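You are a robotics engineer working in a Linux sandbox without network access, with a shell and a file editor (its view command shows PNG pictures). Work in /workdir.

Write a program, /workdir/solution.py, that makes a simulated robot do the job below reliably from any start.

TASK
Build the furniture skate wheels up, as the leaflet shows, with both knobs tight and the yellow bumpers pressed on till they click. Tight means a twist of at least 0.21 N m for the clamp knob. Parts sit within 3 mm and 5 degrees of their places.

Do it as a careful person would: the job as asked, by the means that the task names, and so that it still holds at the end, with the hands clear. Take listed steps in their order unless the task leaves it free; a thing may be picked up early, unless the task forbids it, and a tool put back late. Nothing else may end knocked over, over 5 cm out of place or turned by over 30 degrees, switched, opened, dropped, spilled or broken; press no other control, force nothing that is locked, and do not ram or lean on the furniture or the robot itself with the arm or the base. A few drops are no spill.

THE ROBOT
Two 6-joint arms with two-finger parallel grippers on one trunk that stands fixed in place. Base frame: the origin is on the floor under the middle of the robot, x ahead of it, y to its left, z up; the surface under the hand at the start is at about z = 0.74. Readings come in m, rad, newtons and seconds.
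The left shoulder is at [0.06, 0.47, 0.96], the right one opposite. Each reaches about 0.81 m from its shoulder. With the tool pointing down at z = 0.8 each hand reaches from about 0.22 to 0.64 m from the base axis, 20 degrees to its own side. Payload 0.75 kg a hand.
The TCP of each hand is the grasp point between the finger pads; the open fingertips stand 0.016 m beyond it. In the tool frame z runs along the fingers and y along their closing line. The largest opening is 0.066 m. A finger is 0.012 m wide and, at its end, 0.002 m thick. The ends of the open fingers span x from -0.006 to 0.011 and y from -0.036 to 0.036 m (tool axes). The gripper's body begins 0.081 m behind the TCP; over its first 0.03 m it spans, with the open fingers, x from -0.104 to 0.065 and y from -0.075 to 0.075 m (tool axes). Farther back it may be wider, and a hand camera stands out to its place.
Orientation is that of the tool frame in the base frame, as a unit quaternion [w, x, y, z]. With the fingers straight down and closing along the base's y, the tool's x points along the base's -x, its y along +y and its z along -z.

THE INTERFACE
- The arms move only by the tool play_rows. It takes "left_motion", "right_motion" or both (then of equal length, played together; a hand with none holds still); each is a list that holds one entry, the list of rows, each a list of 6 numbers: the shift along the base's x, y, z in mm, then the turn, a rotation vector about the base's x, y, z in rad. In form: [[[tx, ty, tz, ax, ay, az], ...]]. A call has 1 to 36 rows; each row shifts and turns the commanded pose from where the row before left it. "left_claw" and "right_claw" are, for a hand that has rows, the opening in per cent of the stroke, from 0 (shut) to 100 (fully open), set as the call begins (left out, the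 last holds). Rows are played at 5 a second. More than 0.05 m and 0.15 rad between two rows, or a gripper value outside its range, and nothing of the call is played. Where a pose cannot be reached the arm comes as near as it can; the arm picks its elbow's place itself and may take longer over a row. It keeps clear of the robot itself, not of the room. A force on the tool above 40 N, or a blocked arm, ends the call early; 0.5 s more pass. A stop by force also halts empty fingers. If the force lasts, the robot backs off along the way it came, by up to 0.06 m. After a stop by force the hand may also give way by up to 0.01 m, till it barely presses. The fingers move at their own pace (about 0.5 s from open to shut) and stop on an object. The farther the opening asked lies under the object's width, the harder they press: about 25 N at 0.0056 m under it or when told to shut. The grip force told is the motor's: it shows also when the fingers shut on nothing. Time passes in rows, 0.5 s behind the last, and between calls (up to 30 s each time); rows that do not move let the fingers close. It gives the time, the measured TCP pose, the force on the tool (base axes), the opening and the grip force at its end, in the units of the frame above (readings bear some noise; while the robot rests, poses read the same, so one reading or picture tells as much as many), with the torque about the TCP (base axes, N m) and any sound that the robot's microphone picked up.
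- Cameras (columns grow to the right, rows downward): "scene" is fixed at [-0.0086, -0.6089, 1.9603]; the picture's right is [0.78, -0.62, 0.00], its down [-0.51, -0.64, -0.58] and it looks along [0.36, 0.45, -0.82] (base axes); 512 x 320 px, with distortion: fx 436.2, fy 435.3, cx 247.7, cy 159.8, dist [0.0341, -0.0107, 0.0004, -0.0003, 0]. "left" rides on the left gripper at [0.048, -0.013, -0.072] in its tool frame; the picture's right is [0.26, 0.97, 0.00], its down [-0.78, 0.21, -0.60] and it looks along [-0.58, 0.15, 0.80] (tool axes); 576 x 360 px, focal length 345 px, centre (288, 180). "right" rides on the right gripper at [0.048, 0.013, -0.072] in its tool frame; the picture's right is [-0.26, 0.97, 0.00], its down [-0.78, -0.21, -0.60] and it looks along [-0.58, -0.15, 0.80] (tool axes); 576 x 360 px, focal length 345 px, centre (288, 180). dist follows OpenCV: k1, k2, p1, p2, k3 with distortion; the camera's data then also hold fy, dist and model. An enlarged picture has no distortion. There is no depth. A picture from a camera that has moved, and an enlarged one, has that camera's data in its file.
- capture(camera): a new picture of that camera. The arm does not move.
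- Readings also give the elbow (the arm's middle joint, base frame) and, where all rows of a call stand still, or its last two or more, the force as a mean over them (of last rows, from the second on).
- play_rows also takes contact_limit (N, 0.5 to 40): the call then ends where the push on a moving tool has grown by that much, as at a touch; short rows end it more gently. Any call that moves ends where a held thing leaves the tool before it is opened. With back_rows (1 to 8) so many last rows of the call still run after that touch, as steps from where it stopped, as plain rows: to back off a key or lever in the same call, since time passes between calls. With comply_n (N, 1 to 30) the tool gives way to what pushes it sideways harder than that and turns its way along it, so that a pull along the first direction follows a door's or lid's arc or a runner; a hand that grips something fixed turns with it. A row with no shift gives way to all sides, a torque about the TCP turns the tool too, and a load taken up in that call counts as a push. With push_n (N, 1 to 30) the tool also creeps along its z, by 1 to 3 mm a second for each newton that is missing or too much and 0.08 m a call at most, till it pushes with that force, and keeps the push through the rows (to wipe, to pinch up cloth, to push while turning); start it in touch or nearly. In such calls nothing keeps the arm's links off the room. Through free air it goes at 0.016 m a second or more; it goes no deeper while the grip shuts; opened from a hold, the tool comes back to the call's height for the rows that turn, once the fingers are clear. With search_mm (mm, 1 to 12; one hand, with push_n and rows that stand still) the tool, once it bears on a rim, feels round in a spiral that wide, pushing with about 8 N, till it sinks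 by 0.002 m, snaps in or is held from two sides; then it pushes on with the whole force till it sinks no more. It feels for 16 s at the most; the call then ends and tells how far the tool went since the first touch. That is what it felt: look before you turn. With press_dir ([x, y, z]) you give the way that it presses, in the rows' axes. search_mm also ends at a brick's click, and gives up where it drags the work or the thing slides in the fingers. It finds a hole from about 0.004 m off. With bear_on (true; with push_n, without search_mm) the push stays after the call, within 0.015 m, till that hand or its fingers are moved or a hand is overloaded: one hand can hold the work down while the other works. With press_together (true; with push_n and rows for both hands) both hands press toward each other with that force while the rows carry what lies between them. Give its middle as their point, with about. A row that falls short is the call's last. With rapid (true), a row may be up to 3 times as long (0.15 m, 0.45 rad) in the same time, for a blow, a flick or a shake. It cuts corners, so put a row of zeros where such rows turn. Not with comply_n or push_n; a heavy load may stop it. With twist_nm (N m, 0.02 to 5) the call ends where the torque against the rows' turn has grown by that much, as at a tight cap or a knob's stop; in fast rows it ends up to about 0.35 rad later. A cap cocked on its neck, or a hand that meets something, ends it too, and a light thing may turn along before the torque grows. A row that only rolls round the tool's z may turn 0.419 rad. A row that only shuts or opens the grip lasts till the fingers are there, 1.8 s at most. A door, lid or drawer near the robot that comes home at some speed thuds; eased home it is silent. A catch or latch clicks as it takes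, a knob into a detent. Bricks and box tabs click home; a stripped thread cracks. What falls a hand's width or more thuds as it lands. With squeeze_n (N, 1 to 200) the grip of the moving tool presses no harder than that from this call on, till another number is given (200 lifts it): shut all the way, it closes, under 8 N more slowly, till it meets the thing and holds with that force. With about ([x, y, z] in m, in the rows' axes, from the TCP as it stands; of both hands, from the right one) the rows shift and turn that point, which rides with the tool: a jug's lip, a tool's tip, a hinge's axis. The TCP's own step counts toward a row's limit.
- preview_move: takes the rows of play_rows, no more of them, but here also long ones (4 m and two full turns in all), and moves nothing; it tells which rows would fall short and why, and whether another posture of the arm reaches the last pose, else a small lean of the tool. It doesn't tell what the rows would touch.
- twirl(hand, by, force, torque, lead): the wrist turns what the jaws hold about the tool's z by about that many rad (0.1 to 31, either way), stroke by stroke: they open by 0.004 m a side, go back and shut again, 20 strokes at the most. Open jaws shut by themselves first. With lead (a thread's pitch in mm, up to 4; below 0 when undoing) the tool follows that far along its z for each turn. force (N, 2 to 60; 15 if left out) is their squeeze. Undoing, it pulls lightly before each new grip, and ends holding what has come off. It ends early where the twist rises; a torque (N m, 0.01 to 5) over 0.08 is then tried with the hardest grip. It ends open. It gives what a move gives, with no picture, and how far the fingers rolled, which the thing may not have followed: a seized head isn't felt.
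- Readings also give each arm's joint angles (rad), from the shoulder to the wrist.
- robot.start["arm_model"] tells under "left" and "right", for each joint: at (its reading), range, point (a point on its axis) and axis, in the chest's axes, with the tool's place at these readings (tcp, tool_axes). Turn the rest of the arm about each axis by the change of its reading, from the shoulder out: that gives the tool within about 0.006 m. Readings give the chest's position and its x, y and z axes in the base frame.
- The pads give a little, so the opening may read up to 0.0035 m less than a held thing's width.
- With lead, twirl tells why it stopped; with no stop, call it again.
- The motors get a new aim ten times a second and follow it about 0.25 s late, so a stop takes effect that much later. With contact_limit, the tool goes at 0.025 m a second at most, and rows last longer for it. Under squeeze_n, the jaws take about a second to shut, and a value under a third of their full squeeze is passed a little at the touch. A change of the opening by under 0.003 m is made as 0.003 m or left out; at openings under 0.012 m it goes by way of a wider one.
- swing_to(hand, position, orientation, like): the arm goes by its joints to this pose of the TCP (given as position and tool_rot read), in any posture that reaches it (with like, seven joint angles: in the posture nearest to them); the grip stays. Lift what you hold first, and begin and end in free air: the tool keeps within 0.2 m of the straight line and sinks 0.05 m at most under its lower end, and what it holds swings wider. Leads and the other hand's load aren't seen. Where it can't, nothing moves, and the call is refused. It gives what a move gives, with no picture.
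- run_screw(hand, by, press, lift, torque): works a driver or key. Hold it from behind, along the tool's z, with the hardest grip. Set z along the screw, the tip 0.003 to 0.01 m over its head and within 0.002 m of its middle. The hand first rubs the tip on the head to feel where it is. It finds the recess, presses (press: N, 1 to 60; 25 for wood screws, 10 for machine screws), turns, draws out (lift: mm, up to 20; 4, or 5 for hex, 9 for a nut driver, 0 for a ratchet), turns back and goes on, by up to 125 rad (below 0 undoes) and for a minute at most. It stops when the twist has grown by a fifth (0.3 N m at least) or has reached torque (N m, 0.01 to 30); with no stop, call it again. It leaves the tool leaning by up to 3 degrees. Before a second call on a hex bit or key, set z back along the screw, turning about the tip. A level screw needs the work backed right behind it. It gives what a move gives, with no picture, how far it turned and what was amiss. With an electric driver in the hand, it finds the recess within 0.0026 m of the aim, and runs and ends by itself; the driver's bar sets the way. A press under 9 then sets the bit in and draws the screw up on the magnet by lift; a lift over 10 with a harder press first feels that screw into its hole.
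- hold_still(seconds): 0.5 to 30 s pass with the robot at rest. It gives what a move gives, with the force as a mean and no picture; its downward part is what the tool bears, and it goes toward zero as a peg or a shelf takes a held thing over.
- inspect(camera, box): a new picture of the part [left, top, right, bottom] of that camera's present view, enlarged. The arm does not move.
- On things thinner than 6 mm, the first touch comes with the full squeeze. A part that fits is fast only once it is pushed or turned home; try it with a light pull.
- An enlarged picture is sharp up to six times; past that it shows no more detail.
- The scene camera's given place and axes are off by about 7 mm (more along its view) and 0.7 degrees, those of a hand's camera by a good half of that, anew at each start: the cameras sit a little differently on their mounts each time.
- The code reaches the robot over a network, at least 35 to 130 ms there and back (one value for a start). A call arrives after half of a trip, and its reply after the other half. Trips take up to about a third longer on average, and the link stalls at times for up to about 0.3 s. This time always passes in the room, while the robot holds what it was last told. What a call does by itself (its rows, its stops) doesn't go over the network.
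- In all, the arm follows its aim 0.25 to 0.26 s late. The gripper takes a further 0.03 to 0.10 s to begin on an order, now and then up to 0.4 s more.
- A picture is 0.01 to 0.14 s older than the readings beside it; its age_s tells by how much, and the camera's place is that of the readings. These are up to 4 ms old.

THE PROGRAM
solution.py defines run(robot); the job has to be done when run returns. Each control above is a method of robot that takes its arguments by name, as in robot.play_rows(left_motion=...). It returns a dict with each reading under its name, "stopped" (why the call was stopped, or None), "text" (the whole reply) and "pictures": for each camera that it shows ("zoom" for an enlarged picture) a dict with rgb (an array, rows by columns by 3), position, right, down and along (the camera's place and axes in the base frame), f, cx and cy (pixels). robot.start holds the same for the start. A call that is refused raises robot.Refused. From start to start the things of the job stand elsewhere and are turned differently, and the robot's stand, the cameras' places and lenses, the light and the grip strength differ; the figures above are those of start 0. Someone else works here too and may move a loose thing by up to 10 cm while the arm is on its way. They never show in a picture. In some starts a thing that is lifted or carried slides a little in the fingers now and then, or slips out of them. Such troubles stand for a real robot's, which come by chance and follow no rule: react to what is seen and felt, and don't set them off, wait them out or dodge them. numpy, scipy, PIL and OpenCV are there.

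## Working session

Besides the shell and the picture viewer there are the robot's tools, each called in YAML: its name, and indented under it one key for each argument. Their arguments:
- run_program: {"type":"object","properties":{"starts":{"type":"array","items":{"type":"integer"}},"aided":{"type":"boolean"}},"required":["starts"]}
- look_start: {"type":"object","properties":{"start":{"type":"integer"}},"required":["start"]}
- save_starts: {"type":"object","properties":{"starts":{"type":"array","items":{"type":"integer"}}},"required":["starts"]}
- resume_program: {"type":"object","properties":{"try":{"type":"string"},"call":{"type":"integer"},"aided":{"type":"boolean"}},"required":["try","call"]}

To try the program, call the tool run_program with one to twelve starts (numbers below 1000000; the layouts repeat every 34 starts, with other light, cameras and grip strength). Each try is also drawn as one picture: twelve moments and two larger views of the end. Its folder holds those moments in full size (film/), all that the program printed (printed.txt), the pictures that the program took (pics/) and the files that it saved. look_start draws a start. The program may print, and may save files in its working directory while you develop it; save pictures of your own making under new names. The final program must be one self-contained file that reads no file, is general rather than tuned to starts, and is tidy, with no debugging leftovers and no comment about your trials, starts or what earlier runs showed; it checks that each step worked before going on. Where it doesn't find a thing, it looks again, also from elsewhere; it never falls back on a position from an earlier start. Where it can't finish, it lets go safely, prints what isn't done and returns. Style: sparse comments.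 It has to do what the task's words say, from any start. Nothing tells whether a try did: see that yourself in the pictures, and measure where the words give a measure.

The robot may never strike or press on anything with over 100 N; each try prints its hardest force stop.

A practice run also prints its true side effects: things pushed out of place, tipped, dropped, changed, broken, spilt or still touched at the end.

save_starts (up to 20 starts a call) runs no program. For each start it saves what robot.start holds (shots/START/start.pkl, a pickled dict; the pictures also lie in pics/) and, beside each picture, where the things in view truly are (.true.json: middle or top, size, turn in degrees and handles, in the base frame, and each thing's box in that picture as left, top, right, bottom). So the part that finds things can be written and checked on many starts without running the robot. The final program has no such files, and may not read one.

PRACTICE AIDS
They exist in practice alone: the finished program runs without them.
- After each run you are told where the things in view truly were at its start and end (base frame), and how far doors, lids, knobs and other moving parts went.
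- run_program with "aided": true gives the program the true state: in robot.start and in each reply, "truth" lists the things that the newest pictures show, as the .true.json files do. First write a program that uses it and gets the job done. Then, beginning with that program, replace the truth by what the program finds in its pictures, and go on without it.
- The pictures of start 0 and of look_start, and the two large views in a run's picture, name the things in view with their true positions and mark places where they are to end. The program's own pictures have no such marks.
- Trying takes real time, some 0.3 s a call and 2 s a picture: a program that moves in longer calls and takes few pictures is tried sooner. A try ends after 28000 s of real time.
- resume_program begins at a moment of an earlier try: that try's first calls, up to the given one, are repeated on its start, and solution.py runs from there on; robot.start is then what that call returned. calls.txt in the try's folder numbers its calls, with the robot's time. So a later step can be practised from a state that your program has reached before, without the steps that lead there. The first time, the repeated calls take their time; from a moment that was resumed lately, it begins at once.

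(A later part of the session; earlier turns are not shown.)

```bash
cd /workdir; sed -n 286,335p src/f_job.py; cat src/d_kin.py
```

```text
                    onward = min(self.options(setter, part, spot).pair(puts)[0], 20 + 10 * lean_of(spot))
                    cost += onward + part.setbacks + 1.5 + 3 * part.moves
                    best = min(best, (cost, arm, part, spot, first, last), key=lambda plan: plan[0])
        return best

    def sweep(self, arm, knob, seat):
        """The longest clockwise stroke about a knob, as poses of the tool in the seat's frame."""
        best, bodies = [], self.obstacles(knob)
        for tilt in sorted(range(-50, 51, 5), key=abs):
            poses = grasps(18, 6, [tilt], np.arange(720, 0, -10))[0]
            q = arm.joints(seat @ poses)
            fine = (arm.spare(q) > 0.05) & (arm.spare(arm.joints(raised(seat @ poses, 20 * MM))) > 0.01)
            fine &= abs(np.diff(q, axis=0, prepend=q[:1])).max(1) < 0.6
            if fine.any():
                fine[fine] = room(seat @ poses[fine], gripper(46 * MM), bodies) > 0
            runs = ndimage.label(fine)[0]
            for k in range(1, runs.max() + 1):
                run = poses[runs == k]
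                n = min(len(run) if len(run) < 7 else (len(run) - 1) // 6 * 6 + 1, 19)
                if n > len(best):
                    best = run[(len(run) - n) // 2:][:n]
        return best


class Job(Planner):
    """Handles the parts."""

    def pick(self, arm, part, grasp):
        kind, planned = part.kind, part.T
        self.use(arm)
        arm.travel(planned @ grasp @ BACK_OFF, **arm.claw(kind.opening(grasp)))
        view = self.look(arm)
        there = self.update(view, part)
        if part not in self.scan(view, [part] * there):
            self.lose(part, planned[:3, 3])
            raise Setback("it is no longer where it was")
        if kind is BUMPERS:
            self.orient(view, part)
        T = kind.like(part.T, planned)
        moved, target = gap(planned, T), T @ grasp
        if (norm(moved[:3]) > 12 * MM or norm(moved[3:]) > 12 * DEG or arm.spare(arm.joints(target)) < -0.04
                or room(target[None], gripper(kind.opening(grasp)), self.obstacles(part)) < -3 * MM):
            raise Setback("it lies otherwise than it seemed")
        arm.line(raised(target, 6 * MM))
        arm.ease(target)
        width = arm.grip(0)
        note("width", width)
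        if not -9 * MM < width - kind.span(grasp) < 3 * MM:
            arm.grip(kind.opening(grasp))
            arm.line(arm.tool() @ BACK_OFF)


# ---------------------------------------------------------------- arm

STIFFNESS = np.array([43, 265, 227, 10.4, 37, 10.4])
PLAY = np.array([2, 15, 9, 4, 4.5, 4]) / 1000
NIMBLE = np.array([1, 0, 0, 0.4, 1, 0])
DOWNWARD = np.r_[-UP, 0, 0, 0]


class Chain:
    """The kinematics of one arm. With all joints at zero it points straight up."""

    def __init__(self, model, chest):
        real = [i for i, axis in enumerate(model["axis"]) if norm(np.array(axis)) > 0.5]
        T, points, signs = np.eye(4), [], []
        for i, k in zip(real, (2, 1, 1, 2, 1, 2)):
            point, axis = np.array(model["point"][i]), np.array(model["axis"][i])
            points.append(apply(T, point))
            signs.append(np.sign((T[:3, :3] @ axis)[k]))
            T = T @ about(exp(-model["at"][i] * unit(axis)), point)
        self.shoulder = points[1] + np.round(chest, 3)
        upper = (points[2] - points[1]) * (1, 0, 1)
        self.upper, self.kink = norm(upper), np.arctan2(upper[0], upper[2])
        self.fore = points[4][2] - points[2][2]
        self.hand = apply(T, model["tcp"])[2] - points[4][2]
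        self.limits = np.sort(np.array(model["range"])[real] * np.array(signs)[:, None], axis=1)

    def frames(self, q):
        """The tool's pose, and a point on and the direction of each joint's axis."""
        a, b, c, d, e, f = np.moveaxis(q, -1, 0)
        R1 = rot(2, a)
        R3 = R1 @ rot(1, b + c)
        R5 = R3 @ rot(2, d) @ rot(1, e)
        elbow = self.shoulder + (R1 @ rot(1, b + self.kink))[..., 2] * self.upper
        wrist = elbow + R3[..., 2] * self.fore
        points = [self.shoulder, self.shoulder, elbow, wrist, wrist, wrist]
        axes = [UP, R1[..., 1], R1[..., 1], R3[..., 2], R5[..., 1], R5[..., 2]]
        return pose(wrist + R5[..., 2] * self.hand, R5 @ rot(2, f)), points, axes

    def tool(self, q):
        return self.frames(q)[0]

    def jacobian(self, q):
        T, points, axes = self.frames(q)
        return np.c_[np.cross(axes, T[:3, 3] - np.array(points)), axes].T

    def joints(self, T, least_bend=0.22):
        """The joint angles for a tool pose; beyond its reach the arm is stretched toward it."""
        w = T[..., :3, 3] - T[..., :3, 2] * self.hand - self.shoulder
        cosine = (norm(w) ** 2 - self.upper ** 2 - self.fore ** 2) / (2 * self.upper * self.fore)
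        bend = np.arccos(np.clip(cosine, -1, np.cos(least_bend)))
        waist = np.arctan2(w[..., 1], w[..., 0])
        slope = (np.arctan2(norm(w[..., :2]), w[..., 2])
                 - np.arctan2(self.fore * np.sin(bend), self.upper + self.fore * np.cos(bend)))
        M = flip(rot(2, waist) @ rot(1, slope + bend)) @ T[..., :3, :3]
        return np.stack([waist, slope - self.kink, bend + self.kink, np.arctan2(M[..., 1, 2], M[..., 0, 2]),
                         np.arccos(np.clip(M[..., 2, 2], -1, 1)), np.arctan2(M[..., 2, 1], -M[..., 2, 0])], -1)


def aim(p, heading, tilt):
    """A tool pose that leans by tilt toward heading, with the camera on its upper side."""
    return pose(p, rot(2, heading) @ rot(1, np.pi - tilt) @ rot(2, np.pi))


class Arm:
    """One arm with its hand and camera. Poses are true ones, in the deck's frame.

    The joints lag behind their aim by their friction, so the aim is led ahead by as much.
    The readings' errors are learnt from where the bench shows in the pictures."""

    def __init__(self, robot, side):
        self.robot, self.side, self.sign = robot, side, 1 if side == "left" else -1
        self.chain = Chain(robot.start["arm_model"][side], robot.start["chest position"])
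        self.bounds = self.chain.limits + (0.04, -0.04)
        self.bounds[2:5, 0] = -np.inf, -2.0, 0.2
        self.bounds[3, 1] = 2.0
        self.clicks = []
        self.take(robot.start)
        plumb = pose(self.read[:3, 3], rot(1, np.pi))
        self.command = plumb if norm(gap(self.read, plumb)) < 4 * DEG else self.read
        self.offset, self.lead = np.zeros(6), np.zeros(6)
        self.base, self.zero, self.tip = np.eye(4), np.zeros(6), np.eye(4)
        self.cov = np.diag(np.r_[0.01, 0.015, 0.02, 0.04, 0.04, 0.05, [2 * MM] * 3, [0.01] * 3,
                                 0.02, 0.02, 0.006, 0.003, 0.003, 0.04] ** 2)
        self.mount, self.cast, self.slip = None, np.zeros(2), np.eye(4)
        self.held = None

    # ---- where it is

    def take(self, reply):
        w, x, y, z = reply[self.side + "_tool_rot"]
        self.read = pose(reply[self.side + "_position"], Rotation.from_quat([x, y, z, w]).as_matrix())
        self.q = self.chain.joints(self.read, 0)
        self.width = reply[self.side + "_gripper_width"]
        self.torque = (UP - self.read[:3, 2]) @ reply[self.side + "_wrist_torque"] / 2
        if any(sound in str(reply.get("heard")) for sound in ("snap", "click")):
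            self.clicks.append(self.tool()[:2, 3])
        return reply

    def tool(self, q=None):
        return self.slip @ self.base @ self.chain.tool((self.q if q is None else q) + self.zero) @ self.tip

    def joints(self, T):
        return self.chain.joints(inv(self.slip @ self.base) @ T @ inv(self.tip)) - self.zero

    def bend(self, q):
        return q[..., 2] + self.zero[2] - self.chain.kink

    def spare(self, q):
        """How far the joints are from the bounds that they are kept within."""
        return np.minimum(np.minimum(q - self.bounds[:, 0], self.bounds[:, 1] - q).min(-1), self.bend(q) - 0.3)

    def sensitivity(self):
        T, turn = self.tool(), np.kron(np.eye(2), self.base[:3, :3])
        return np.c_[turn @ self.chain.jacobian(self.q + self.zero), np.kron(np.eye(2), T[:3, :3]), lever(T[:3, 3])]

    def doubt(self):
        B = self.sensitivity()
        return B @ self.cov @ B.T + spread(1.3 * MM, 0.009)

    def learn(self, T, cov):
        """Takes in the tool's pose as seen; what the model can't explain is kept as slip."""
        self.slip = np.eye(4)
        B, S = self.sensitivity(), self.doubt()
        gain = self.cov @ B.T @ inv(S)
        x = gain @ gap(self.tool(), T)
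        self.cov = self.cov - gain @ (S - cov) @ gain.T
        self.zero, self.tip = self.zero + x[:6], self.tip @ twist(x[6:12], np.zeros(3))
        self.base = twist(x[12:], np.zeros(3)) @ self.base
        self.slip = T @ inv(self.tool())

    # ---- moving

    def send(self, goals, may_stop=False, **options):
        """Plays commanded poses as rows; tells whether they were stopped."""
        rows, last = [], self.command
        for goal in goals:
            row, last = gap(last, goal), goal
            n = int(max(norm(row[:3]) / 0.049, norm(row[3:]) / 0.148)) + 1
            rows += [row * (1000, 1000, 1000, 1, 1, 1) / n] * n
        for batch in np.array_split(np.array(rows), (len(rows) + 35) // 36):
            reply = self.take(self.robot.play_rows(**{self.side + "_motion": [batch.tolist()]}, **options))
            if reply["stopped"]:
                self.lead, self.command = np.zeros(6), self.read
                if may_stop:
                    return True
                raise Setback(reply["stopped"])
        self.command = last
        return False

    def claw(self, width):
        return {self.side + "_claw": float(np.clip(width / 0.066 * 100, 0, 100))}

    def grip(self, width, squeeze=200):
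        self.send([self.command], True, squeeze_n=squeeze, **self.claw(width))
        return self.width

    def push(self, force):
        return self.send([self.command] * 6, True, push_n=force, press_dir=[0, 0, -1])

    def rest(self, seconds):
        self.take(self.robot.hold_still(seconds=seconds))

    def note_lag(self):
        due = self.chain.tool(self.q + self.lead * PLAY)
        self.offset = gap(due, self.command)
        if norm(self.offset[:3]) > 45 * MM or norm(self.offset[3:]) > 12 * DEG:
            self.command, self.offset = due, np.zeros(6)
            raise Setback("the %s arm did not get where it was sent" % self.side)

    def follow(self, path, touching=False, push=0, **options):
        """Plays joint positions, bent by as much as the joints give when they push down with a force.

        In free air, what is left of the lag is learnt."""
        goals = []
        for before, q, force in zip(np.vstack([self.q, path]), path, np.broadcast_to(push, len(path))):
            self.lead = np.clip(self.lead + (q - before) / 0.002, -1, 1)
            give = force * DOWNWARD @ self.chain.jacobian(q) / STIFFNESS
            goals.append(nudged(self.chain.tool(q + self.lead * PLAY + give), self.offset))
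        stopped = self.send(goals, **options)
        if not (stopped or touching):
            self.note_lag()
        return stopped

    def trace(self, path, speed, **options):
        """Follows a dense joint path, eased at both ends; speed is in m per row."""
        tools = self.chain.tool(path)
        d = gap(tools[:-1], tools[1:])
        effort = np.max([norm(d[:, :3]) / speed, norm(d[:, 3:]) / 0.135, abs(np.diff(path, axis=0)).max(1) / 0.25], 0)
        s = np.r_[0, np.cumsum(effort + 1e-9)]
        for n in range(1, 400):
            pace = np.minimum(np.minimum((np.arange(n) + 1) / 1.7, (n - np.arange(n)) / 2.8), 1)
            if pace.sum() >= s[-1]:
                break
        at = np.cumsum(pace) / pace.sum() * s[-1]
        return self.follow(np.stack([np.interp(at, s, q) for q in path.T], 1), **options)

    def bounded(self, path):
        return np.clip(path, *(self.bounds + (-0.03, 0.03)).T)

    def posture(self, poses):
        """The joint path through poses, from the present joint angles on."""
        return np.vstack([self.q, self.bounded(np.unwrap(np.vstack([self.q, self.joints(poses)]), axis=0)[1:])])

    def line(self, T, speed=20 * MM, **options):
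        return self.trace(self.posture(between(self.tool(), T, 12)[1:]), speed, **options)

    def descend(self, T):
        """Comes down to T from a fixed height, so that the joints lag alike each time."""
        heights = np.array([40, 40, 31, 21, 13, 6, 2, 0]) * MM
        if self.tool()[2, 3] < T[2, 3] + 25 * MM:
            self.line(raised(self.tool(), T[2, 3] + 25 * MM - self.tool()[2, 3]), 12 * MM, touching=True)
        self.follow(self.posture(raised(T, heights))[1:])

    def steer(self, point, shift, touching=False):
        """Shifts a point of the hand a little; sideways this takes the waist and wrist alone, which lag least."""
        J, turn = self.chain.jacobian(self.q), self.base[:3, :3].T
        moves = (lever(turn @ (point - self.tool()[:3, 3])) @ J)[:3]
        side, shift = moves[:2] * NIMBLE, turn @ shift
        dq = NIMBLE * (side.T @ np.linalg.solve(side @ side.T + 3e-4 * np.eye(2), shift[:2]))
        if abs(dq[0]) > 0.0005:
            dq[0], self.lead[0] = dq[0] + (np.sign(dq[0]) - self.lead[0]) * PLAY[0], np.sign(dq[0])
        goal = nudged(raised(self.command, shift[2] - moves[2] @ dq), J @ dq)
        self.send(between(self.command, goal, 2)[1:])
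        if not touching:
            self.note_lag()

    def ease(self, T, within=1.3 * MM):
        """Steers down to T from just above it."""
        for _ in range(4):
            miss = gap(self.tool(), T)[:3]
            if norm(miss[:2]) < within and miss[2] > -within:
                break
            self.steer(self.tool()[:3, 3], np.r_[0.8 * miss[:2], np.clip(miss[2], -6 * MM, 0)], True)
        note("eased", self, T)

    def travel(self, T, **options):
        """Goes up, over everything on the bench, and down to T."""
        cloud = gripper(self.width)
        if self.held:
            cloud = np.vstack([cloud, apply(self.held.grip, self.held.kind.corners)])

        def lifted(poses):
            return raised(poses, np.maximum(CLEAR - apply(poses, cloud)[..., 2].min(-1), 0))

        self.slip = np.eye(4)
        up = self.posture(between(self.tool(), lifted(self.tool()), 6))
        down = np.unwrap(self.bounded(self.joints(between(T, lifted(T), 6))), axis=0)[::-1]
        across = np.linspace(up[-1], down[0], 40)
        across = across + wrap(self.joints(lifted(self.tool(across))) - across)
        self.trace(np.vstack([up, self.bounded(across), down]), 38 * MM, **options)

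    # ---- its camera

    def overview(self, p, height):
        """A pose from which the camera looks down on p."""
        to = p[:2] - apply(self.base, self.chain.shoulder)[:2]
        poses = aim(np.r_[p[:2], height - 0.085], np.arctan2(to[1], to[0]) + self.sign * 0.4, 35 * DEG)
        poses = pose(np.outer(np.arange(30) * -0.01, np.r_[unit(to), 0])) @ poses
        return poses[np.argmax(self.spare(self.joints(poses)) > 0.02)]

    def viewpoints(self, p):
        """Poses within reach from which the camera looks at p, and the directions it looks from."""
        slant, bearing, roll = grid((10, 25, 40, 50), np.arange(0, 360, 30), np.arange(0, 360, 30)).T * DEG
        cameras = pose(p, rot(2, bearing) @ rot(1, np.pi - slant) @ rot(2, roll)) @ pose(UP * -0.21)
        poses = cameras @ inv(self.mount)
        fine = (self.spare(self.joints(poses)) > 0.05) & (apply(poses, gripper(0.066))[..., 2].min(1) > CLEAR - 5 * MM)
        return poses[fine], -cameras[fine, :3, 2]

    def shoot(self):
        return self.robot.capture(camera=self.side)["pictures"][self.side]

    def view(self, shot):
        self.slip = np.eye(4)
        view = View(shot, self.tool() @ self.mount, self.cast)
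        view.screens = [(fingers(self.width + 0.5 * MM), self.tool())]
        return view

    def calibrate(self, shot):
        """Finds the camera's place on the hand from the fingers in a picture."""
        view, pair = View(shot), fingers(self.width)
        fit = max((Fit([view], pair, self.read @ pose(UP * dz), spread(4 * MM, 0.004), view.T[:3, 3], (24, 12, 8, 5, 3))
                   for dz in (0, 5 * MM, -5 * MM)), key=lambda f: f.count)
        self.mount = inv(fit.T if fit.share > 0.4 else self.read) @ view.T
        note("mount", self.side, fit.share)
        return fit.share > 0.6
```

```bash
cd /workdir; cat src/e_find.py
```

```text
# ---------------------------------------------------------------- parts

PAD = np.array([2.5, 0, 10]) * MM


class Kind:
    """A sort of part: its shape, how it can lie, how it can be held, and where it goes.

    grasps[hold, way] is the tool's pose in the part's frame. The ways of one hold
    differ only by a turn that the part's symmetry or its axle allows.
    The part meets its pins at guide over its seat and sinks by itself to within rest of it."""

    def __init__(self, name, solids, period, area, falls, width, grasps, places, level, guide, rest):
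        self.name, self.solids, self.period, self.area = name, solids, period, np.array(area) * MM ** 2
        self.colour, self.middle = solids[0].stuff, solids[0].middle
        self.corners = np.vstack([s.corners for s in solids])
        self.skin = np.vstack([self.corners[::2]] + [s.points[::4] for s in solids if s.bulky])
        self.radius = norm(self.corners[:, :2]).max()
        self.falls = [exp(np.array(w) * DEG) for w in falls]
        self.width, self.grasps = width * MM, grasps
        self.seats = [pose(np.r_[at, level] * MM) for at in places]
        self.guide, self.rest = guide * MM, rest * MM

    def resting(self, R, at):
        """Its pose when it is turned by R and let down with its coloured middle over a point, and the level it meets."""
        T = pose((at - R @ self.middle) * (1, 1, 0), R)
        P = apply(T, self.skin)
        level = ground(P)
        depth = level - P[..., 2]
        return raised(T, depth.max(-1)), np.take_along_axis(level, depth.argmax(-1)[..., None], -1)[..., 0]

    def afloat(self, T):
        """How high its lowest point is over the deck, the board or the table."""
        P = apply(T, self.skin)
        return (P[..., 2] - ground(P)).min(-1)

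    def stances(self, R, at):
        """The poses in which it may lie over a point, level or propped on a step, and the doubt about their tilt."""
        T, level = self.resting(R, at)
        yield T, 1.5 * DEG
        for out in np.array([(1, 0, 0), (-1, 0, 0), (0, 1, 0), (0, -1, 0)]):
            if ground(at + out * 8 * MM) < level <= ground(at - out * self.radius):
                poses, levels = self.resting(exp(np.outer(np.arange(3, 52, 3) * DEG, np.cross(UP, out))) @ R, at)
                if (levels < level).any():
                    yield poses[np.argmax(levels < level)], 4 * DEG

    def askew(self, grasp):
        """By how much a grasp of a long part is turned off square; the part yields as the fingers shut."""
        return wrap(np.arctan2(-grasp[..., 0, 1], grasp[..., 1, 1]), np.pi) * (self.solids is BAR)

    def span(self, grasp):
        if self.solids is CASTOR:
            return np.where(abs(grasp[..., 0, 1]) > 0.95, 31 * MM, self.width)
        return np.where(abs(grasp[..., 2, 1]) > 0.95, self.corners[:, 2].max(), self.width)

    def opening(self, grasp, placing=False):
        return np.minimum(self.span(grasp) + (10 if placing else 18) * MM + 0.03 * abs(self.askew(grasp)), 66 * MM)

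    def like(self, T, other):
        """The same pose of the part, turned by its symmetry to be nearest to another."""
        yaw = yaw_of(inv(T) @ other)
        return T @ pose(R=rot(2, yaw - wrap(yaw, np.pi) if self.period == np.pi else yaw))

    def miss(self, T, goal):
        return gap(self.like(T, goal), goal)


def ground(P):
    x, y = abs(P[..., 0]), abs(P[..., 1])
    return np.where((x < 0.1) & (y < 0.15), 0, np.where((x < BOARD_HALF[0]) & (y < BOARD_HALF[1]), BOARD_Z, TABLE_Z))


def grasps(height, depth, tilts, yaws, swings=(0,), skews=(0,), shifts=(0,), rolls=(0,)):
    """Tool poses that bring the pads, depth behind the fingertips, to both sides of a point."""
    t, x, r = grid(tilts, shifts, rolls).T[..., None]
    a, s, k = grid(yaws, swings, skews).T * DEG
    way = pose(UP * height * MM, rot(0, s) @ rot(2, a)) @ pose(x[..., None] * (MM, 0, 0), rot(2, k))
    return way @ aim(np.zeros(3), 0, t * DEG) @ pose(R=rot(2, r * DEG)) @ pose((-PAD[0], 0, (depth - 16) * MM))


def round_grasps(height, depth, half):
    """Holds across a round part, and the two by its end faces."""
    yaws = np.arange(0, 360, 15)
    return np.vstack([grasps(height, depth, np.arange(-180, 180, 5), yaws), grasps(half, 6, [90], yaws, rolls=(90, -90))])


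TILTS = np.arange(-65, 66, 5)
CASTORS = Kind("castor", CASTOR, np.pi, (300, 2600), [(0, 111, 0), (97, 0, 0)], 50,
               np.vstack([grasps(34, 10, TILTS, (0, 180), np.arange(-60, 61, 20)), grasps(32, 8, TILTS, (90, 270), [0] * 7)]),
               CASTOR_SEATS, 0, 8, 0)
BARS = Kind("keeper bar", BAR, np.pi, (900, 4500), [], 32,
            grasps(8, 4, TILTS, (0, 180), skews=(0, -20, 20, -35, 35), shifts=(-32, 0, 32)), STUDS, 3, 23.5, 0)
KNOBS = Kind("clamp knob", KNOB, np.pi / 3, (250, 1500), [(0, 92, 0), (0, 180, 0)], 31,
             round_grasps(20, 6, 13), STUDS, 15, 11.5, 7)
BUMPERS = Kind("bumper", BUMPER, 0, (450, 1700), [(0, 90, 0)], 35, round_grasps(11, 5.5, 10), PEGS, 0, 12.5, 3)
KINDS = (CASTORS, BARS, KNOBS, BUMPERS)


class Part:
    """A part's pose, its seat once it is fitted, and its pose in the hand while it is held."""

    def __init__(self, kind, T, rank=0.0):
        self.kind, self.T, self.seat, self.grip, self.origin = kind, T, None, None, None
        self.rank, self.moves, self.setbacks = rank, 0, 0
        self.checked, self.tight = False, False

    @property
    def middle(self):
        return apply(self.T, self.kind.middle)

    def sits(self, seat):
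        """Whether it is on the pins of a seat; a round part may still have to be screwed or pressed down."""
        miss = self.kind.miss(self.T, seat)
        aside, above, askew = (6 * MM, 10 * MM, 20 * DEG) if self.kind.rest else (2.5 * MM, 2.3 * MM, 4 * DEG)
        return norm(miss[:2]) < aside and -miss[2] < above and norm(miss[3:]) < askew


def hanging(T):
    """A castor's pose once it has swung level about its axle."""
    return T @ about(rot(0, np.arctan2(-T[2, 1], T[2, 2])), UP * AXLE)


# ---------------------------------------------------------------- finding things

def reaches(view, p, doubt):
    """Search widths in pixels for a thing whose place is known within doubt."""
    first = np.clip(doubt * view.f / norm(p - view.T[:3, 3]), 4, 30)
    return np.geomspace(first, 2, int(np.log(first / 2) / 0.55) + 2).round().astype(int)


def hull(uv):
    """The convex outline of picture points, and its middle."""
    outline = cv2.convexHull(np.asarray(uv, np.float32))
    m = cv2.moments(outline)
    return outline, np.array([m["m10"], m["m01"]]) / max(m["m00"], 1e-6)


def patches(view, kind, known):
    """The outlines and places of the patches that have the kind's colour and size and are none of the known parts."""
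    mask = (view.maps[kind.colour] > 0.5) & ~view.covered(view.screens[:1] + [(kind.solids[:1], p.T) for p in known])
    mask = cv2.morphologyEx(mask.astype(np.uint8), cv2.MORPH_OPEN, np.ones((5, 5), np.uint8))
    for contour in cv2.findContours(mask, cv2.RETR_EXTERNAL, cv2.CHAIN_APPROX_SIMPLE)[0]:
        outline, uv = hull(contour)
        p = view.on_level(uv, ground(view.on_level(uv, kind.middle[2])) + kind.middle[2])
        area = cv2.contourArea(outline) * ((p - view.T[:3, 3]) @ view.T[:3, 2] / view.f) ** 2 / norm(view.rays(uv))
        if kind.area[0] < area < kind.area[1] and -0.4 < p[0] < 0.25 and abs(p[1]) < 0.62:
            yield outline, p


def overlap(shape, outline):
    shared = cv2.intersectConvexConvex(shape, outline)[0]
    return shared / (cv2.contourArea(shape) + cv2.contourArea(outline) - shared)


def silhouette(view, kind, T):
    return hull(view.project(apply(T, kind.solids[0].corners)))


def lying_guesses(view, kind, outline, p):
    """Poses in which a part may lie there: how well each covers the patch, and the doubt about its tilt."""
    turns = [(rot(2, a), 0) for a in np.arange(0, kind.period or 0.1, 15 * DEG)]
    turns += [(rot(2, a) @ R, 2 * DEG) for R in kind.falls for a in np.arange(18) * 20 * DEG]
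    target = hull(outline)[1]

    def recentred(T):
        middle = apply(T, kind.middle)
        shape, uv = silhouette(view, kind, T)
        return shape + np.float32(target - uv), view.on_level(view.project(middle) + target - uv, middle[2])

    for R, rarity in turns:
        for T, doubt in kind.stances(R, recentred(kind.resting(R, p)[0])[1]):
            shape, middle = recentred(T)
            yield overlap(shape, outline), pose(middle - apply(T, kind.middle)) @ T, doubt + rarity


def fit_part(view, kind, guess, cov, doubt, shape=np.eye(4)):
    """Fits a part; shown is how much of it is in sight, score how much of that matches."""
    centre = apply(guess, kind.middle)
    fit = Fit([view], [s.moved(shape) for s in kind.solids], guess, cov, centre, reaches(view, centre, doubt))
    P = apply(fit.T, kind.solids[0].points[::3])
    fit.shown = np.mean(view.holds(view.project(P)) & ~view.hidden(P, view.screens[:1]))
    fit.score = fit.share if fit.count > 8 else 0.0
    return fit


def best_fit(view, kind, guesses, shift):
    """The best fit from a list of poses with the doubt about their tilt; the doubtful ones count less."""
    fits = []
    for T, doubt in guesses:
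        cov = spread((shift, shift, doubt / 35), (doubt, doubt, 40 * shift)) + view.doubt_at(apply(T, kind.middle))
        fit = fit_part(view, kind, T, cov, max(shift, 6 * MM))
        fit.rank = fit.score - doubt / 2
        fits.append(fit)
        if fit.rank > 0.94:
            break
    return max(fits, key=lambda f: f.rank)


def find(view, kind, outline, p):
    """The best fit of a loose part to a patch."""
    guesses = [g[1:] for g in sorted(lying_guesses(view, kind, outline, p), key=lambda g: g[2] / 2 - g[0])[:8]]
    fit = best_fit(view, kind, guesses, 8 * MM)
    if fit.score < 0.75 and norm(p[:2] / (0.125, 0.175)) < 1.4:
        propped = best_fit(view, kind, [(raised(T, 5 * MM), 14 * DEG) for T, _ in guesses[:4]], 8 * MM)
        fit = max(fit, propped, key=lambda f: f.rank)
    return fit


def refind(view, kind, T):
    """The best fit of a part that was seen at T before."""
    up = T[:3, 2]
    tilt = min([np.eye(3)] + kind.falls, key=lambda R: abs(R[2, 2] - up[2]))[2]
    turn = Rotation.align_vectors([UP], [T[:3, :3] @ tilt])[0].as_matrix()
    guesses = [(T, 2 * DEG)] + list(kind.stances(turn @ T[:3, :3], apply(T, kind.middle))) + [(T, 8 * DEG)]
    return best_fit(view, kind, guesses, 4 * MM)


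def crossing(sightings, near):
    """The point that the sight lines through the middles of some patches pass closest."""
    A, b = 1e-3 * np.eye(3), 1e-3 * near
    for view, outline in sightings:
        d = unit(view.rays(hull(outline)[1]))
        across = np.eye(3) - np.outer(d, d)
        A, b = A + across, b + across @ view.T[:3, 3]
    return np.linalg.solve(A, b)


def find_anyhow(sightings, kind, middle):
    """The best fit of a part to its patches in several views, whichever way it is turned."""
    views, turn = [view for view, _ in sightings], np.arange(0, 360, 15)
    angles = grid(turn[:12], turn[:12] - 90, turn if kind is CASTORS else turn[:12] - 90)
    a, b, c = (angles if kind.period == np.pi else grid(turn, turn[:13], [0])).T * DEG
    R = rot(2, a) @ rot(1, b) @ rot(0, c)
    guesses = pose(middle - R @ kind.middle, R)
    guesses = guesses[kind.afloat(guesses) > -8 * MM]
    cover = [sum(overlap(silhouette(view, kind, T)[0], outline) for view, outline in sightings) for T in guesses]
    fits, tried = [], []
    for T in guesses[np.argsort(np.negative(cover) + 2 * kind.afloat(guesses))]:
        if all(norm(kind.miss(T, other)[3:]) > 10 * DEG for other in tried):
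            tried.append(T)
            fit = Fit(views, kind.solids, T, spread(5 * MM, 12 * DEG), middle, (10, 6, 4, 3, 2))
            afloat = kind.afloat(fit.T)
            fit.rank = fit.share * (fit.count > 20) - 0.3 * ramp(afloat, -2 * MM, -8 * MM) - 0.05 * ramp(afloat, 2 * MM, 30 * MM)
            fits.append(fit)
            if len(fits) == 30:
                break
    return max(fits, key=lambda f: f.rank, default=None)


def hollow_face(view, T):
    """Which end of a bumper is turned to the camera (1 top, -1 underside, 0 neither), and whether it shows a hole."""
    facing = unit(view.T[:3, 3] - apply(T, BUMPERS.middle)) @ T[:3, 2]
    P = apply(T, lathe([(r, 20 * (facing > 0)) for r in (1, 2.5, 10, 12)], sides=12))
    uv = view.project(P)
    if abs(facing) < 0.45 or not view.holds(uv).all() or view.hidden(P[:24], view.screens).any():
        return 0, False
    u, v = uv.round().astype(int).T
    light = view.rgb[v, u, :2].sum(1)
    note("face", facing, np.median(light[:24]) / np.median(light[24:]))
    return int(np.sign(facing)), np.median(light[:24]) < 0.8 * np.median(light[24:])


def find_deck(view):
    """The deck's rough pose in the view's frame: wood with the dark mat all round it."""
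    step, top = 4 * MM, 0.775
    xs, ys = np.arange(0.15, 1.0, step), np.arange(-0.6, 0.6, step)
    uv = view.project(grid(xs, ys, [top])).reshape(len(xs), len(ys), 2).astype(np.float32)
    free = ~view.covered(view.screens[:1])
    wood, mat = (cv2.remap(view.maps[name] * free, uv, None, cv2.INTER_LINEAR) for name in ("wood", "mat"))
    best = (-np.inf, None)
    for yaw in np.arange(-20, 21, 4) * DEG:
        x, y, _ = abs(grid(np.arange(-45, 46), np.arange(-60, 61), [0]) * step @ rot(2, yaw)).T.reshape(3, 91, 121)
        inside = (x < 0.1) & (y < 0.15)
        pattern = np.float32(inside) - (~inside & (x < 0.145) & (y < 0.21))
        _, score, _, (j, i) = cv2.minMaxLoc(cv2.filter2D(wood - mat, -1, pattern, borderType=cv2.BORDER_CONSTANT))
        best = max(best, (score, pose((xs[i], ys[j], top), rot(2, yaw))), key=lambda b: b[0])
    return best[1]


# ---------------------------------------------------------------- choosing grasps

BACK_OFF = pose(np.array([15, 0, -55]) * MM)


def room(poses, cloud, bodies):
    """For each tool pose, the least free space between the gripper and the things about it."""
    P = apply(poses, cloud)
    margin = np.broadcast_to(2 * MM + 0.05 * norm(cloud * (1, 0, 1) - UP * 16 * MM), P.shape[:2])
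    free = P[..., 2] - ground(P) - margin + 2.2 * MM
    lo, hi = P.min((0, 1)) - 0.03, P.max((0, 1)) + 0.03
    for solids, T in bodies:
        for s in solids:
            middle = apply(T, s.middle)
            if s.bulky and (middle + s.radius > lo).all() and (middle - s.radius < hi).all():
                near = ((P - middle) ** 2).sum(-1) < (s.radius + 0.02) ** 2
                distance = (apply(inv(T), P[near]) @ s.planes[:, :3].T + s.planes[:, 3]).max(1)
                free[near] = np.minimum(free[near], distance - margin[near])
    return free.min(1)


class Options:
    """What each grasp of a part at T costs an arm. Free space is checked only as it matters."""

    def __init__(self, arm, kind, T, bodies, placing=False, guide=0.0):
        askew = abs(kind.askew(kind.grasps))
        self.kind, self.poses, self.bodies = kind, T @ kind.grasps, bodies
        self.own = [(kind.solids, T)]
        self.widths = kind.opening(kind.grasps, placing)
        self.q = arm.joints(self.poses)
        stages = (self.poses, self.poses @ BACK_OFF, raised(self.poses, guide + 0.015))
        spare = np.min([arm.spare(arm.joints(P)) for P in stages], 0)
        up = self.poses[..., 2, :3]
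        sight, slant, lean = np.arccos(np.clip([-up @ arm.mount[:3, 2], up[..., 1], -up[..., 2]], -1, 1)) / DEG
        cost = (ramp(spare, 0.15, 0) ** 2 + (sight / 70) ** 2 + ((slant - 90) / 35) ** 2 + (lean / 60) ** 2 + 4 * askew
                + (1.2 if guide else 0.5) * ramp(arm.bend(self.q), 1.0, 0.3) ** 2 + (guide > 0) * 2.5 * ramp(sight, 30, 60))
        aside = norm(apply(kind.grasps, PAD)[..., :2]) > 0.01
        cost += 0.5 * aside + 1.0 * (kind.span(kind.grasps) < kind.width)
        self.open = (spare > 0) & (lean < 67) & ~(placing & (askew > 0.1)) & ~((guide > 0) & aside)
        self.cost = np.where(self.open, cost, np.inf)

    def check(self, rank):
        chosen = self.open & (rank <= np.sort(np.where(self.open, rank, np.inf), None)[30]) & np.isfinite(rank)
        if chosen.any():
            cloud, bodies = np.array([gripper(w) for w in self.widths[chosen]]), self.bodies + self.own
            free = np.minimum(*(room(self.poses[chosen] @ T, cloud, bodies) for T in (np.eye(4), BACK_OFF)))
            self.cost[chosen] += np.where(free > -1.5 * MM, ramp(free, 2 * MM, 0) / 2 + 3 * ramp(free, 0, -1.5 * MM), np.inf)
            self.open &= ~chosen

    def least(self):
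        while self.open.flat[self.cost.argmin()]:
            self.check(self.cost)
        return self.cost.min()

    def pair(self, puts):
        """The cheapest hold that serves both to pick here and to put there: its cost and the two grasps."""
        roll = abs(self.q[:, :, None, 5] - puts.q[:, None, :, 5])
        extra = 0.15 * roll + (self.kind is CASTORS) * 2 * ramp(roll, 2.2, 3)
        while True:
            cost = self.cost[:, :, None] + puts.cost[:, None] + extra
            hold, i, j = np.unravel_index(cost.argmin(), cost.shape)
            if np.isinf(cost.min()) or not (self.open[hold, i] or puts.open[hold, j]):
                return cost.min(), self.kind.grasps[hold, i], self.kind.grasps[hold, j]
            self.check(cost.min(2))
            puts.check(cost.min(1))
```

```bash
cd /workdir; cat src/a_base.py src/b_models.py
```

```text
"""Builds the furniture skate: castors, keeper bars, clamp knobs, corner bumpers."""
import copy

import cv2
import numpy as np
from scipy import ndimage
from scipy.spatial import ConvexHull
from scipy.spatial.transform import Rotation

MM = 0.001
DEG = np.pi / 180
UP = np.array([0.0, 0.0, 1.0])
HANDS = ("left", "right")


class Setback(Exception):
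    """A step did not work; it may be tried again."""


class NoWay(Setback):
    """No grasp serves, as things lie now."""


# ---------------------------------------------------------------- geometry

def norm(v):
    return np.linalg.norm(v, axis=-1)


def unit(v):
    return v / norm(v)[..., None]


def exp(w):
    return Rotation.from_rotvec(w).as_matrix()


def log(R):
    return Rotation.from_matrix(R).as_rotvec()


def flip(R):
    return np.swapaxes(R, -1, -2)


def rot(axis, a):
    i, j = (axis + 1) % 3, (axis + 2) % 3
    R = np.zeros(np.shape(a) + (3, 3))
    R[..., axis, axis] = 1
    R[..., i, i] = R[..., j, j] = np.cos(a)
    R[..., j, i], R[..., i, j] = np.sin(a), -np.sin(a)
    return R


def pose(p=(0, 0, 0), R=np.eye(3)):
    T = np.zeros(np.broadcast_shapes(np.shape(p)[:-1], np.shape(R)[:-2]) + (4, 4))
    T[..., :3, :3], T[..., :3, 3], T[..., 3, 3] = R, p, 1
    return T


def inv(T):
    return np.linalg.inv(T)


def apply(T, P):
    """Points moved by one pose or by each of a stack of poses."""
    shift = T[..., :3, 3] if np.ndim(P) == 1 else T[..., None, :3, 3]
    return np.asarray(P, float) @ flip(T[..., :3, :3]) + shift


def about(R, centre):
    return pose(centre - R @ centre, R)


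def twist(x, centre):
    """The motion that turns by x[3:] about centre and shifts by x[:3]."""
    return pose(x[:3]) @ about(exp(x[3:]), centre)


def gap(A, B):
    """Shift and turn from pose A to pose B."""
    return np.concatenate([B[..., :3, 3] - A[..., :3, 3], log(B[..., :3, :3] @ flip(A[..., :3, :3]))], -1)


def nudged(T, d):
    return pose(T[..., :3, 3] + d[..., :3], exp(d[..., 3:]) @ T[..., :3, :3])


def between(A, B, n):
    return nudged(A, np.outer(np.linspace(0, 1, n + 1), gap(A, B)))


def raised(T, dz):
    return pose(np.multiply.outer(dz, UP)) @ T


def wrap(a, period=2 * np.pi):
    return (a + period / 2) % period - period / 2


def yaw_of(T):
    return np.arctan2(T[1, 0] - T[0, 1], T[0, 0] + T[1, 1])


def lean_of(T):
    return np.arccos(np.clip(T[2, 2], -1, 1))


def spread(shift, turn, R=np.eye(3)):
    """A pose covariance from standard deviations along the axes R."""
    axes = np.kron(np.eye(2), R)
    return axes @ np.diag(np.r_[np.broadcast_to(shift, 3), np.broadcast_to(turn, 3)] ** 2) @ axes.T


def lever(arm):
    """Carries a shift and turn over to a point that lies arm farther on."""
    L = np.eye(6)
    L[:3, 3:] = np.cross(np.eye(3), arm).T
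    return L


def grid(*axes):
    return np.stack(np.meshgrid(*axes, indexing="ij"), -1).reshape(-1, len(axes))


def ramp(x, lo, hi):
    return np.clip((x - lo) / (hi - lo), 0, 1)


# ---------------------------------------------------------------- shapes

class Solid:
    """A convex piece of one material, with sample points along its edges."""

    def __init__(self, points, stuff, step=1.5 * MM, creases=False, traced=True, where=None, warp=None):
        hull = ConvexHull(points)
        _, first, face = np.unique(hull.equations.round(5), axis=0, return_index=True, return_inverse=True)
        self.planes, self.corners = hull.equations[first], hull.points[hull.vertices]
        self.stuff, self.creases, self.traced = stuff, creases, traced
        self.middle = (self.corners.max(0) + self.corners.min(0)) / 2
        self.radius = np.linalg.norm(self.corners - self.middle, axis=1).max()
        self.bulky = hull.volume > 30 * MM ** 3
        face, samples, faces = face.ravel(), [], []
        for i, (tri, others) in enumerate(zip(hull.simplices, hull.neighbors)):
            for k, j in enumerate(others):
                if face[i] < face[j]:
                    a, b = hull.points[np.delete(tri, k)]
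                    ends = np.linspace(a, b, max(1, round(np.linalg.norm(b - a) / step)) + 1)
                    samples.append(np.stack([ends[:-1], ends[1:]], 1))
                    faces += [(face[i], face[j])] * (len(ends) - 1)
        samples, faces = np.vstack(samples), np.array(faces)
        if where:
            keep = where(samples.mean(1))
            samples, faces = samples[keep], faces[keep]
        self.normals = self.planes[faces, :3]
        self.levels = self.planes[faces, 3]
        if warp:
            samples, self.corners = warp(samples), warp(self.corners)
        self.points, self.along = samples.mean(1), samples[:, 1] - samples[:, 0]
        self.outward = unit(self.normals.sum(1))
        self.sharp = (self.normals[:, 0] * self.normals[:, 1]).sum(1) < 0.3

    def moved(self, T):
        other, R = copy.copy(self), T[:3, :3].T
        other.corners, other.points, other.middle = (apply(T, P) for P in (self.corners, self.points, self.middle))
        other.along, other.outward, other.normals = self.along @ R, self.outward @ R, self.normals @ R
        other.planes, other.levels = self.planes @ inv(T), self.levels - other.normals @ T[:3, 3]
        return other

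    def blocks(self, eye, P):
        """Which of the sight lines from eye to the points P pass through this solid."""
        d = P - eye
        rate = d @ self.planes[:, :3].T
        t = -(self.planes[:, :3] @ eye + self.planes[:, 3]) / np.where(rate == 0, 1e-12, rate)
        enter = np.maximum(np.where(rate < 0, t, -np.inf).max(1), 0)
        return enter < np.minimum(np.where(rate >= 0, t, np.inf).min(1), 1)


def box(x, y, z):
    return grid(x, y, z) * MM


def lathe(profile, at=(0, 0), sides=32):
    """Points of an upright body of revolution from (radius, height) pairs in mm."""
    a = np.arange(sides) * 2 * np.pi / sides
    grow = 1 + (np.pi / sides) ** 2 / 3
    return np.vstack([np.c_[at[0] + r * grow * np.cos(a), at[1] + r * grow * np.sin(a), 0 * a + z]
                      for r, z in profile]) * MM


def rounded(x, y, r, z):
    return np.vstack([lathe([(r, z[0]), (r, z[1])], at, 16) for at in grid((r - x, x - r), (r - y, y - r))])


def disc(at, r, z, stuff="", sides=16):
    return Solid(lathe([(r, z - 0.1), (r, z)], at, sides), stuff)


def post(at, r, neck, tip, top, sides):
    body = lathe([(r, 0), (r, neck), (tip, top - 0.1)], at, sides)
    return [Solid(body, "shade", where=lambda P: P[:, 2] < (top - 0.3) * MM), disc(at, tip, top, "steel", sides)]


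def about_axle(profile, sides=40):
    return lathe(profile, sides=sides)[:, ::-1] + (0, 0, AXLE)


def lobed(P, depth=0.1):
    swell = 1 + depth * (1 + np.cos(6 * np.arctan2(P[..., 1:2], P[..., :1])))
    return np.concatenate([P[..., :2] * swell, P[..., 2:]], -1)


def fingers(width):
    """Both fingers in the tool's frame; only their ends are traced."""
    wedge = finger_wedge(16, -60) + (0, width / 2, 0)
    return [Solid(wedge * (1, s, 1), "dark", where=lambda P: P[:, 2] > -22 * MM) for s in (-1, 1)]


# The deck's frame: origin in the middle of its top, x along its short side.
BOARD_Z, TABLE_Z = -21 * MM, -35 * MM
BOARD_HALF = np.array([154.5, 440]) * MM
STUDS = grid([0], (-85, 85))
CASTOR_SEATS = grid((-64, 64), (-85, 85))
HOLES = grid((-22, 22), (-20, 20))
PINS = (CASTOR_SEATS[:, None] + HOLES).reshape(-1, 2)
PEGS = grid((-87, 87), (-137, 137))
AXLE, CLEAR = 34 * MM, 72 * MM

JIG = [Solid(box((sx * a, sx * 110.85), (sy * b, sy * 160.7), (-21, -10.8)), "wood", 2 * MM,
             where=lambda P: (abs(P[:, :2]) > (0.11, 0.16)).any(1))
       for sx, sy in grid((-1, 1), (-1, 1)) for a, b in ((101, 121.5), (71.7, 151))]
BOARD = [Solid(box((-154.5, 154.5), (-440, 440), (-35, -21.1)), "wood", 50 * MM, traced=False),
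         Solid(box((-150.6, 150.6), (-436, 436), (-21.1, -21)), "mat", 3 * MM)]
DECK = ([Solid(rounded(99.75, 149.7, 12, (-17.8, 0)), "wood", 2 * MM,
               where=lambda P: (abs(P[:, :2]) < (0.068, 0.118)).any(1))]
        + sum((post(at, 3, 4.9, 1.5, 8.1, 12) for at in PINS), [])
        + sum((post(at, 4.6, 10.2, 3.1, 12.5, 16) for at in PEGS), [])
        + sum((post(at, 3.85, 25.3, 3, 26.3, 16) for at in STUDS), []))
BENCH = DECK + BOARD + JIG

# A part's frame: origin in the middle of its underside, z up, x along the axle or the bar.
CASTOR = ([Solid(about_axle([(22.4, -8.8), (24.1, -8.1), (24.85, -6.4), (24.85, 6.4), (24.1, 8.1), (22.4, 8.8)]), "red"),
           Solid(box((-30, 30), (-29, 29), (2, 2.1)), "")]
          + [disc(at, 3.35, 2.15) for at in HOLES]
          + [Solid(np.vstack([box((s * 11, s * 13.5), (-24, 24), [2]), box((s * 11, s * 13.5), (-11, 11), [43])]),
                   "", traced=False) for s in (-1, 1)]
          + [Solid(box((-29, 29), (-28, 28), (0, 1)), "", 50 * MM, traced=False)])
BAR = [Solid(box((-46, 46), (-16, 16), (0.2, 11.8)), "blue", creases=True), disc((0, 0), 4.6, 11.85)]
KNOB = [Solid(lathe([(13.2, 12.5), (13.2, 26)], sides=48), "black", creases=True, warp=lobed),
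        Solid(lathe([(10.5, 0), (10.5, 12.5)]), "")]
BUMPER = [Solid(lathe([(15.1, 0), (17.4, 2.3), (17.4, 16.8), (16.4, 19.1), (14.1, 20.1)]), "yellow")]

# What stands round the board: the leaflet, the wall, and odds and ends beyond both ends.
AROUND = [Solid(points, "", 1.0, traced=False) for points in (
    np.vstack([box((165, 300), (-180, 180), [-35]), box((260, 300), (-180, 180), [260])]),
    box((290, 330), (-900, 900), (-35, 500)),
    box((-300, 300), (540, 800), (-35, 20)), box((-300, 300), (-800, -540), (-35, 20)))]


def surface(corners, step):
    """Points all over a box or wedge, given by its corners in the order of box()."""
    c = corners.reshape(2, 2, 2, 3)
    ticks = [np.linspace(0, 1, int(norm(np.diff(c, axis=k)).max() / step) + 2) for k in range(3)]
    u = grid(*ticks)
    u = u[((u == 0) | (u == 1)).any(1)]
    w = np.stack([1 - u, u], -1)
    return np.einsum("ni,nj,nk,ijkd->nd", w[:, 0], w[:, 1], w[:, 2], c)


def finger_wedge(far, near):
    """The corners of the part of a shut finger between two places along the tool's z."""
    end, root = box((-1.9, 8.1), (0, 1.8), [16]), box((-27.8, 24.2), (7.1, 33.8), [-60])
    return np.stack([end + (root - end) * (16 - z) / 76 for z in (far, near)], 1).reshape(-1, 3)


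FINGER = np.vstack([surface(finger_wedge(16, -14), 6 * MM), surface(finger_wedge(-20, -62), 13 * MM)])
PALM = np.vstack([surface(box(*sides), 28 * MM) for sides in (
    ((-22, 22), (-75, 75), (-96, -72)), ((-30, 30), (-35, 35), (-230, -100)),
    ((42, 68), (-28, 28), (-95, -70)), ((-115, -60), (-25, 25), (-140, -100)))])


def gripper(width):
    finger = FINGER + (0, width / 2, 0)
    return np.vstack([finger, finger * (1, -1, 1), PALM])
```

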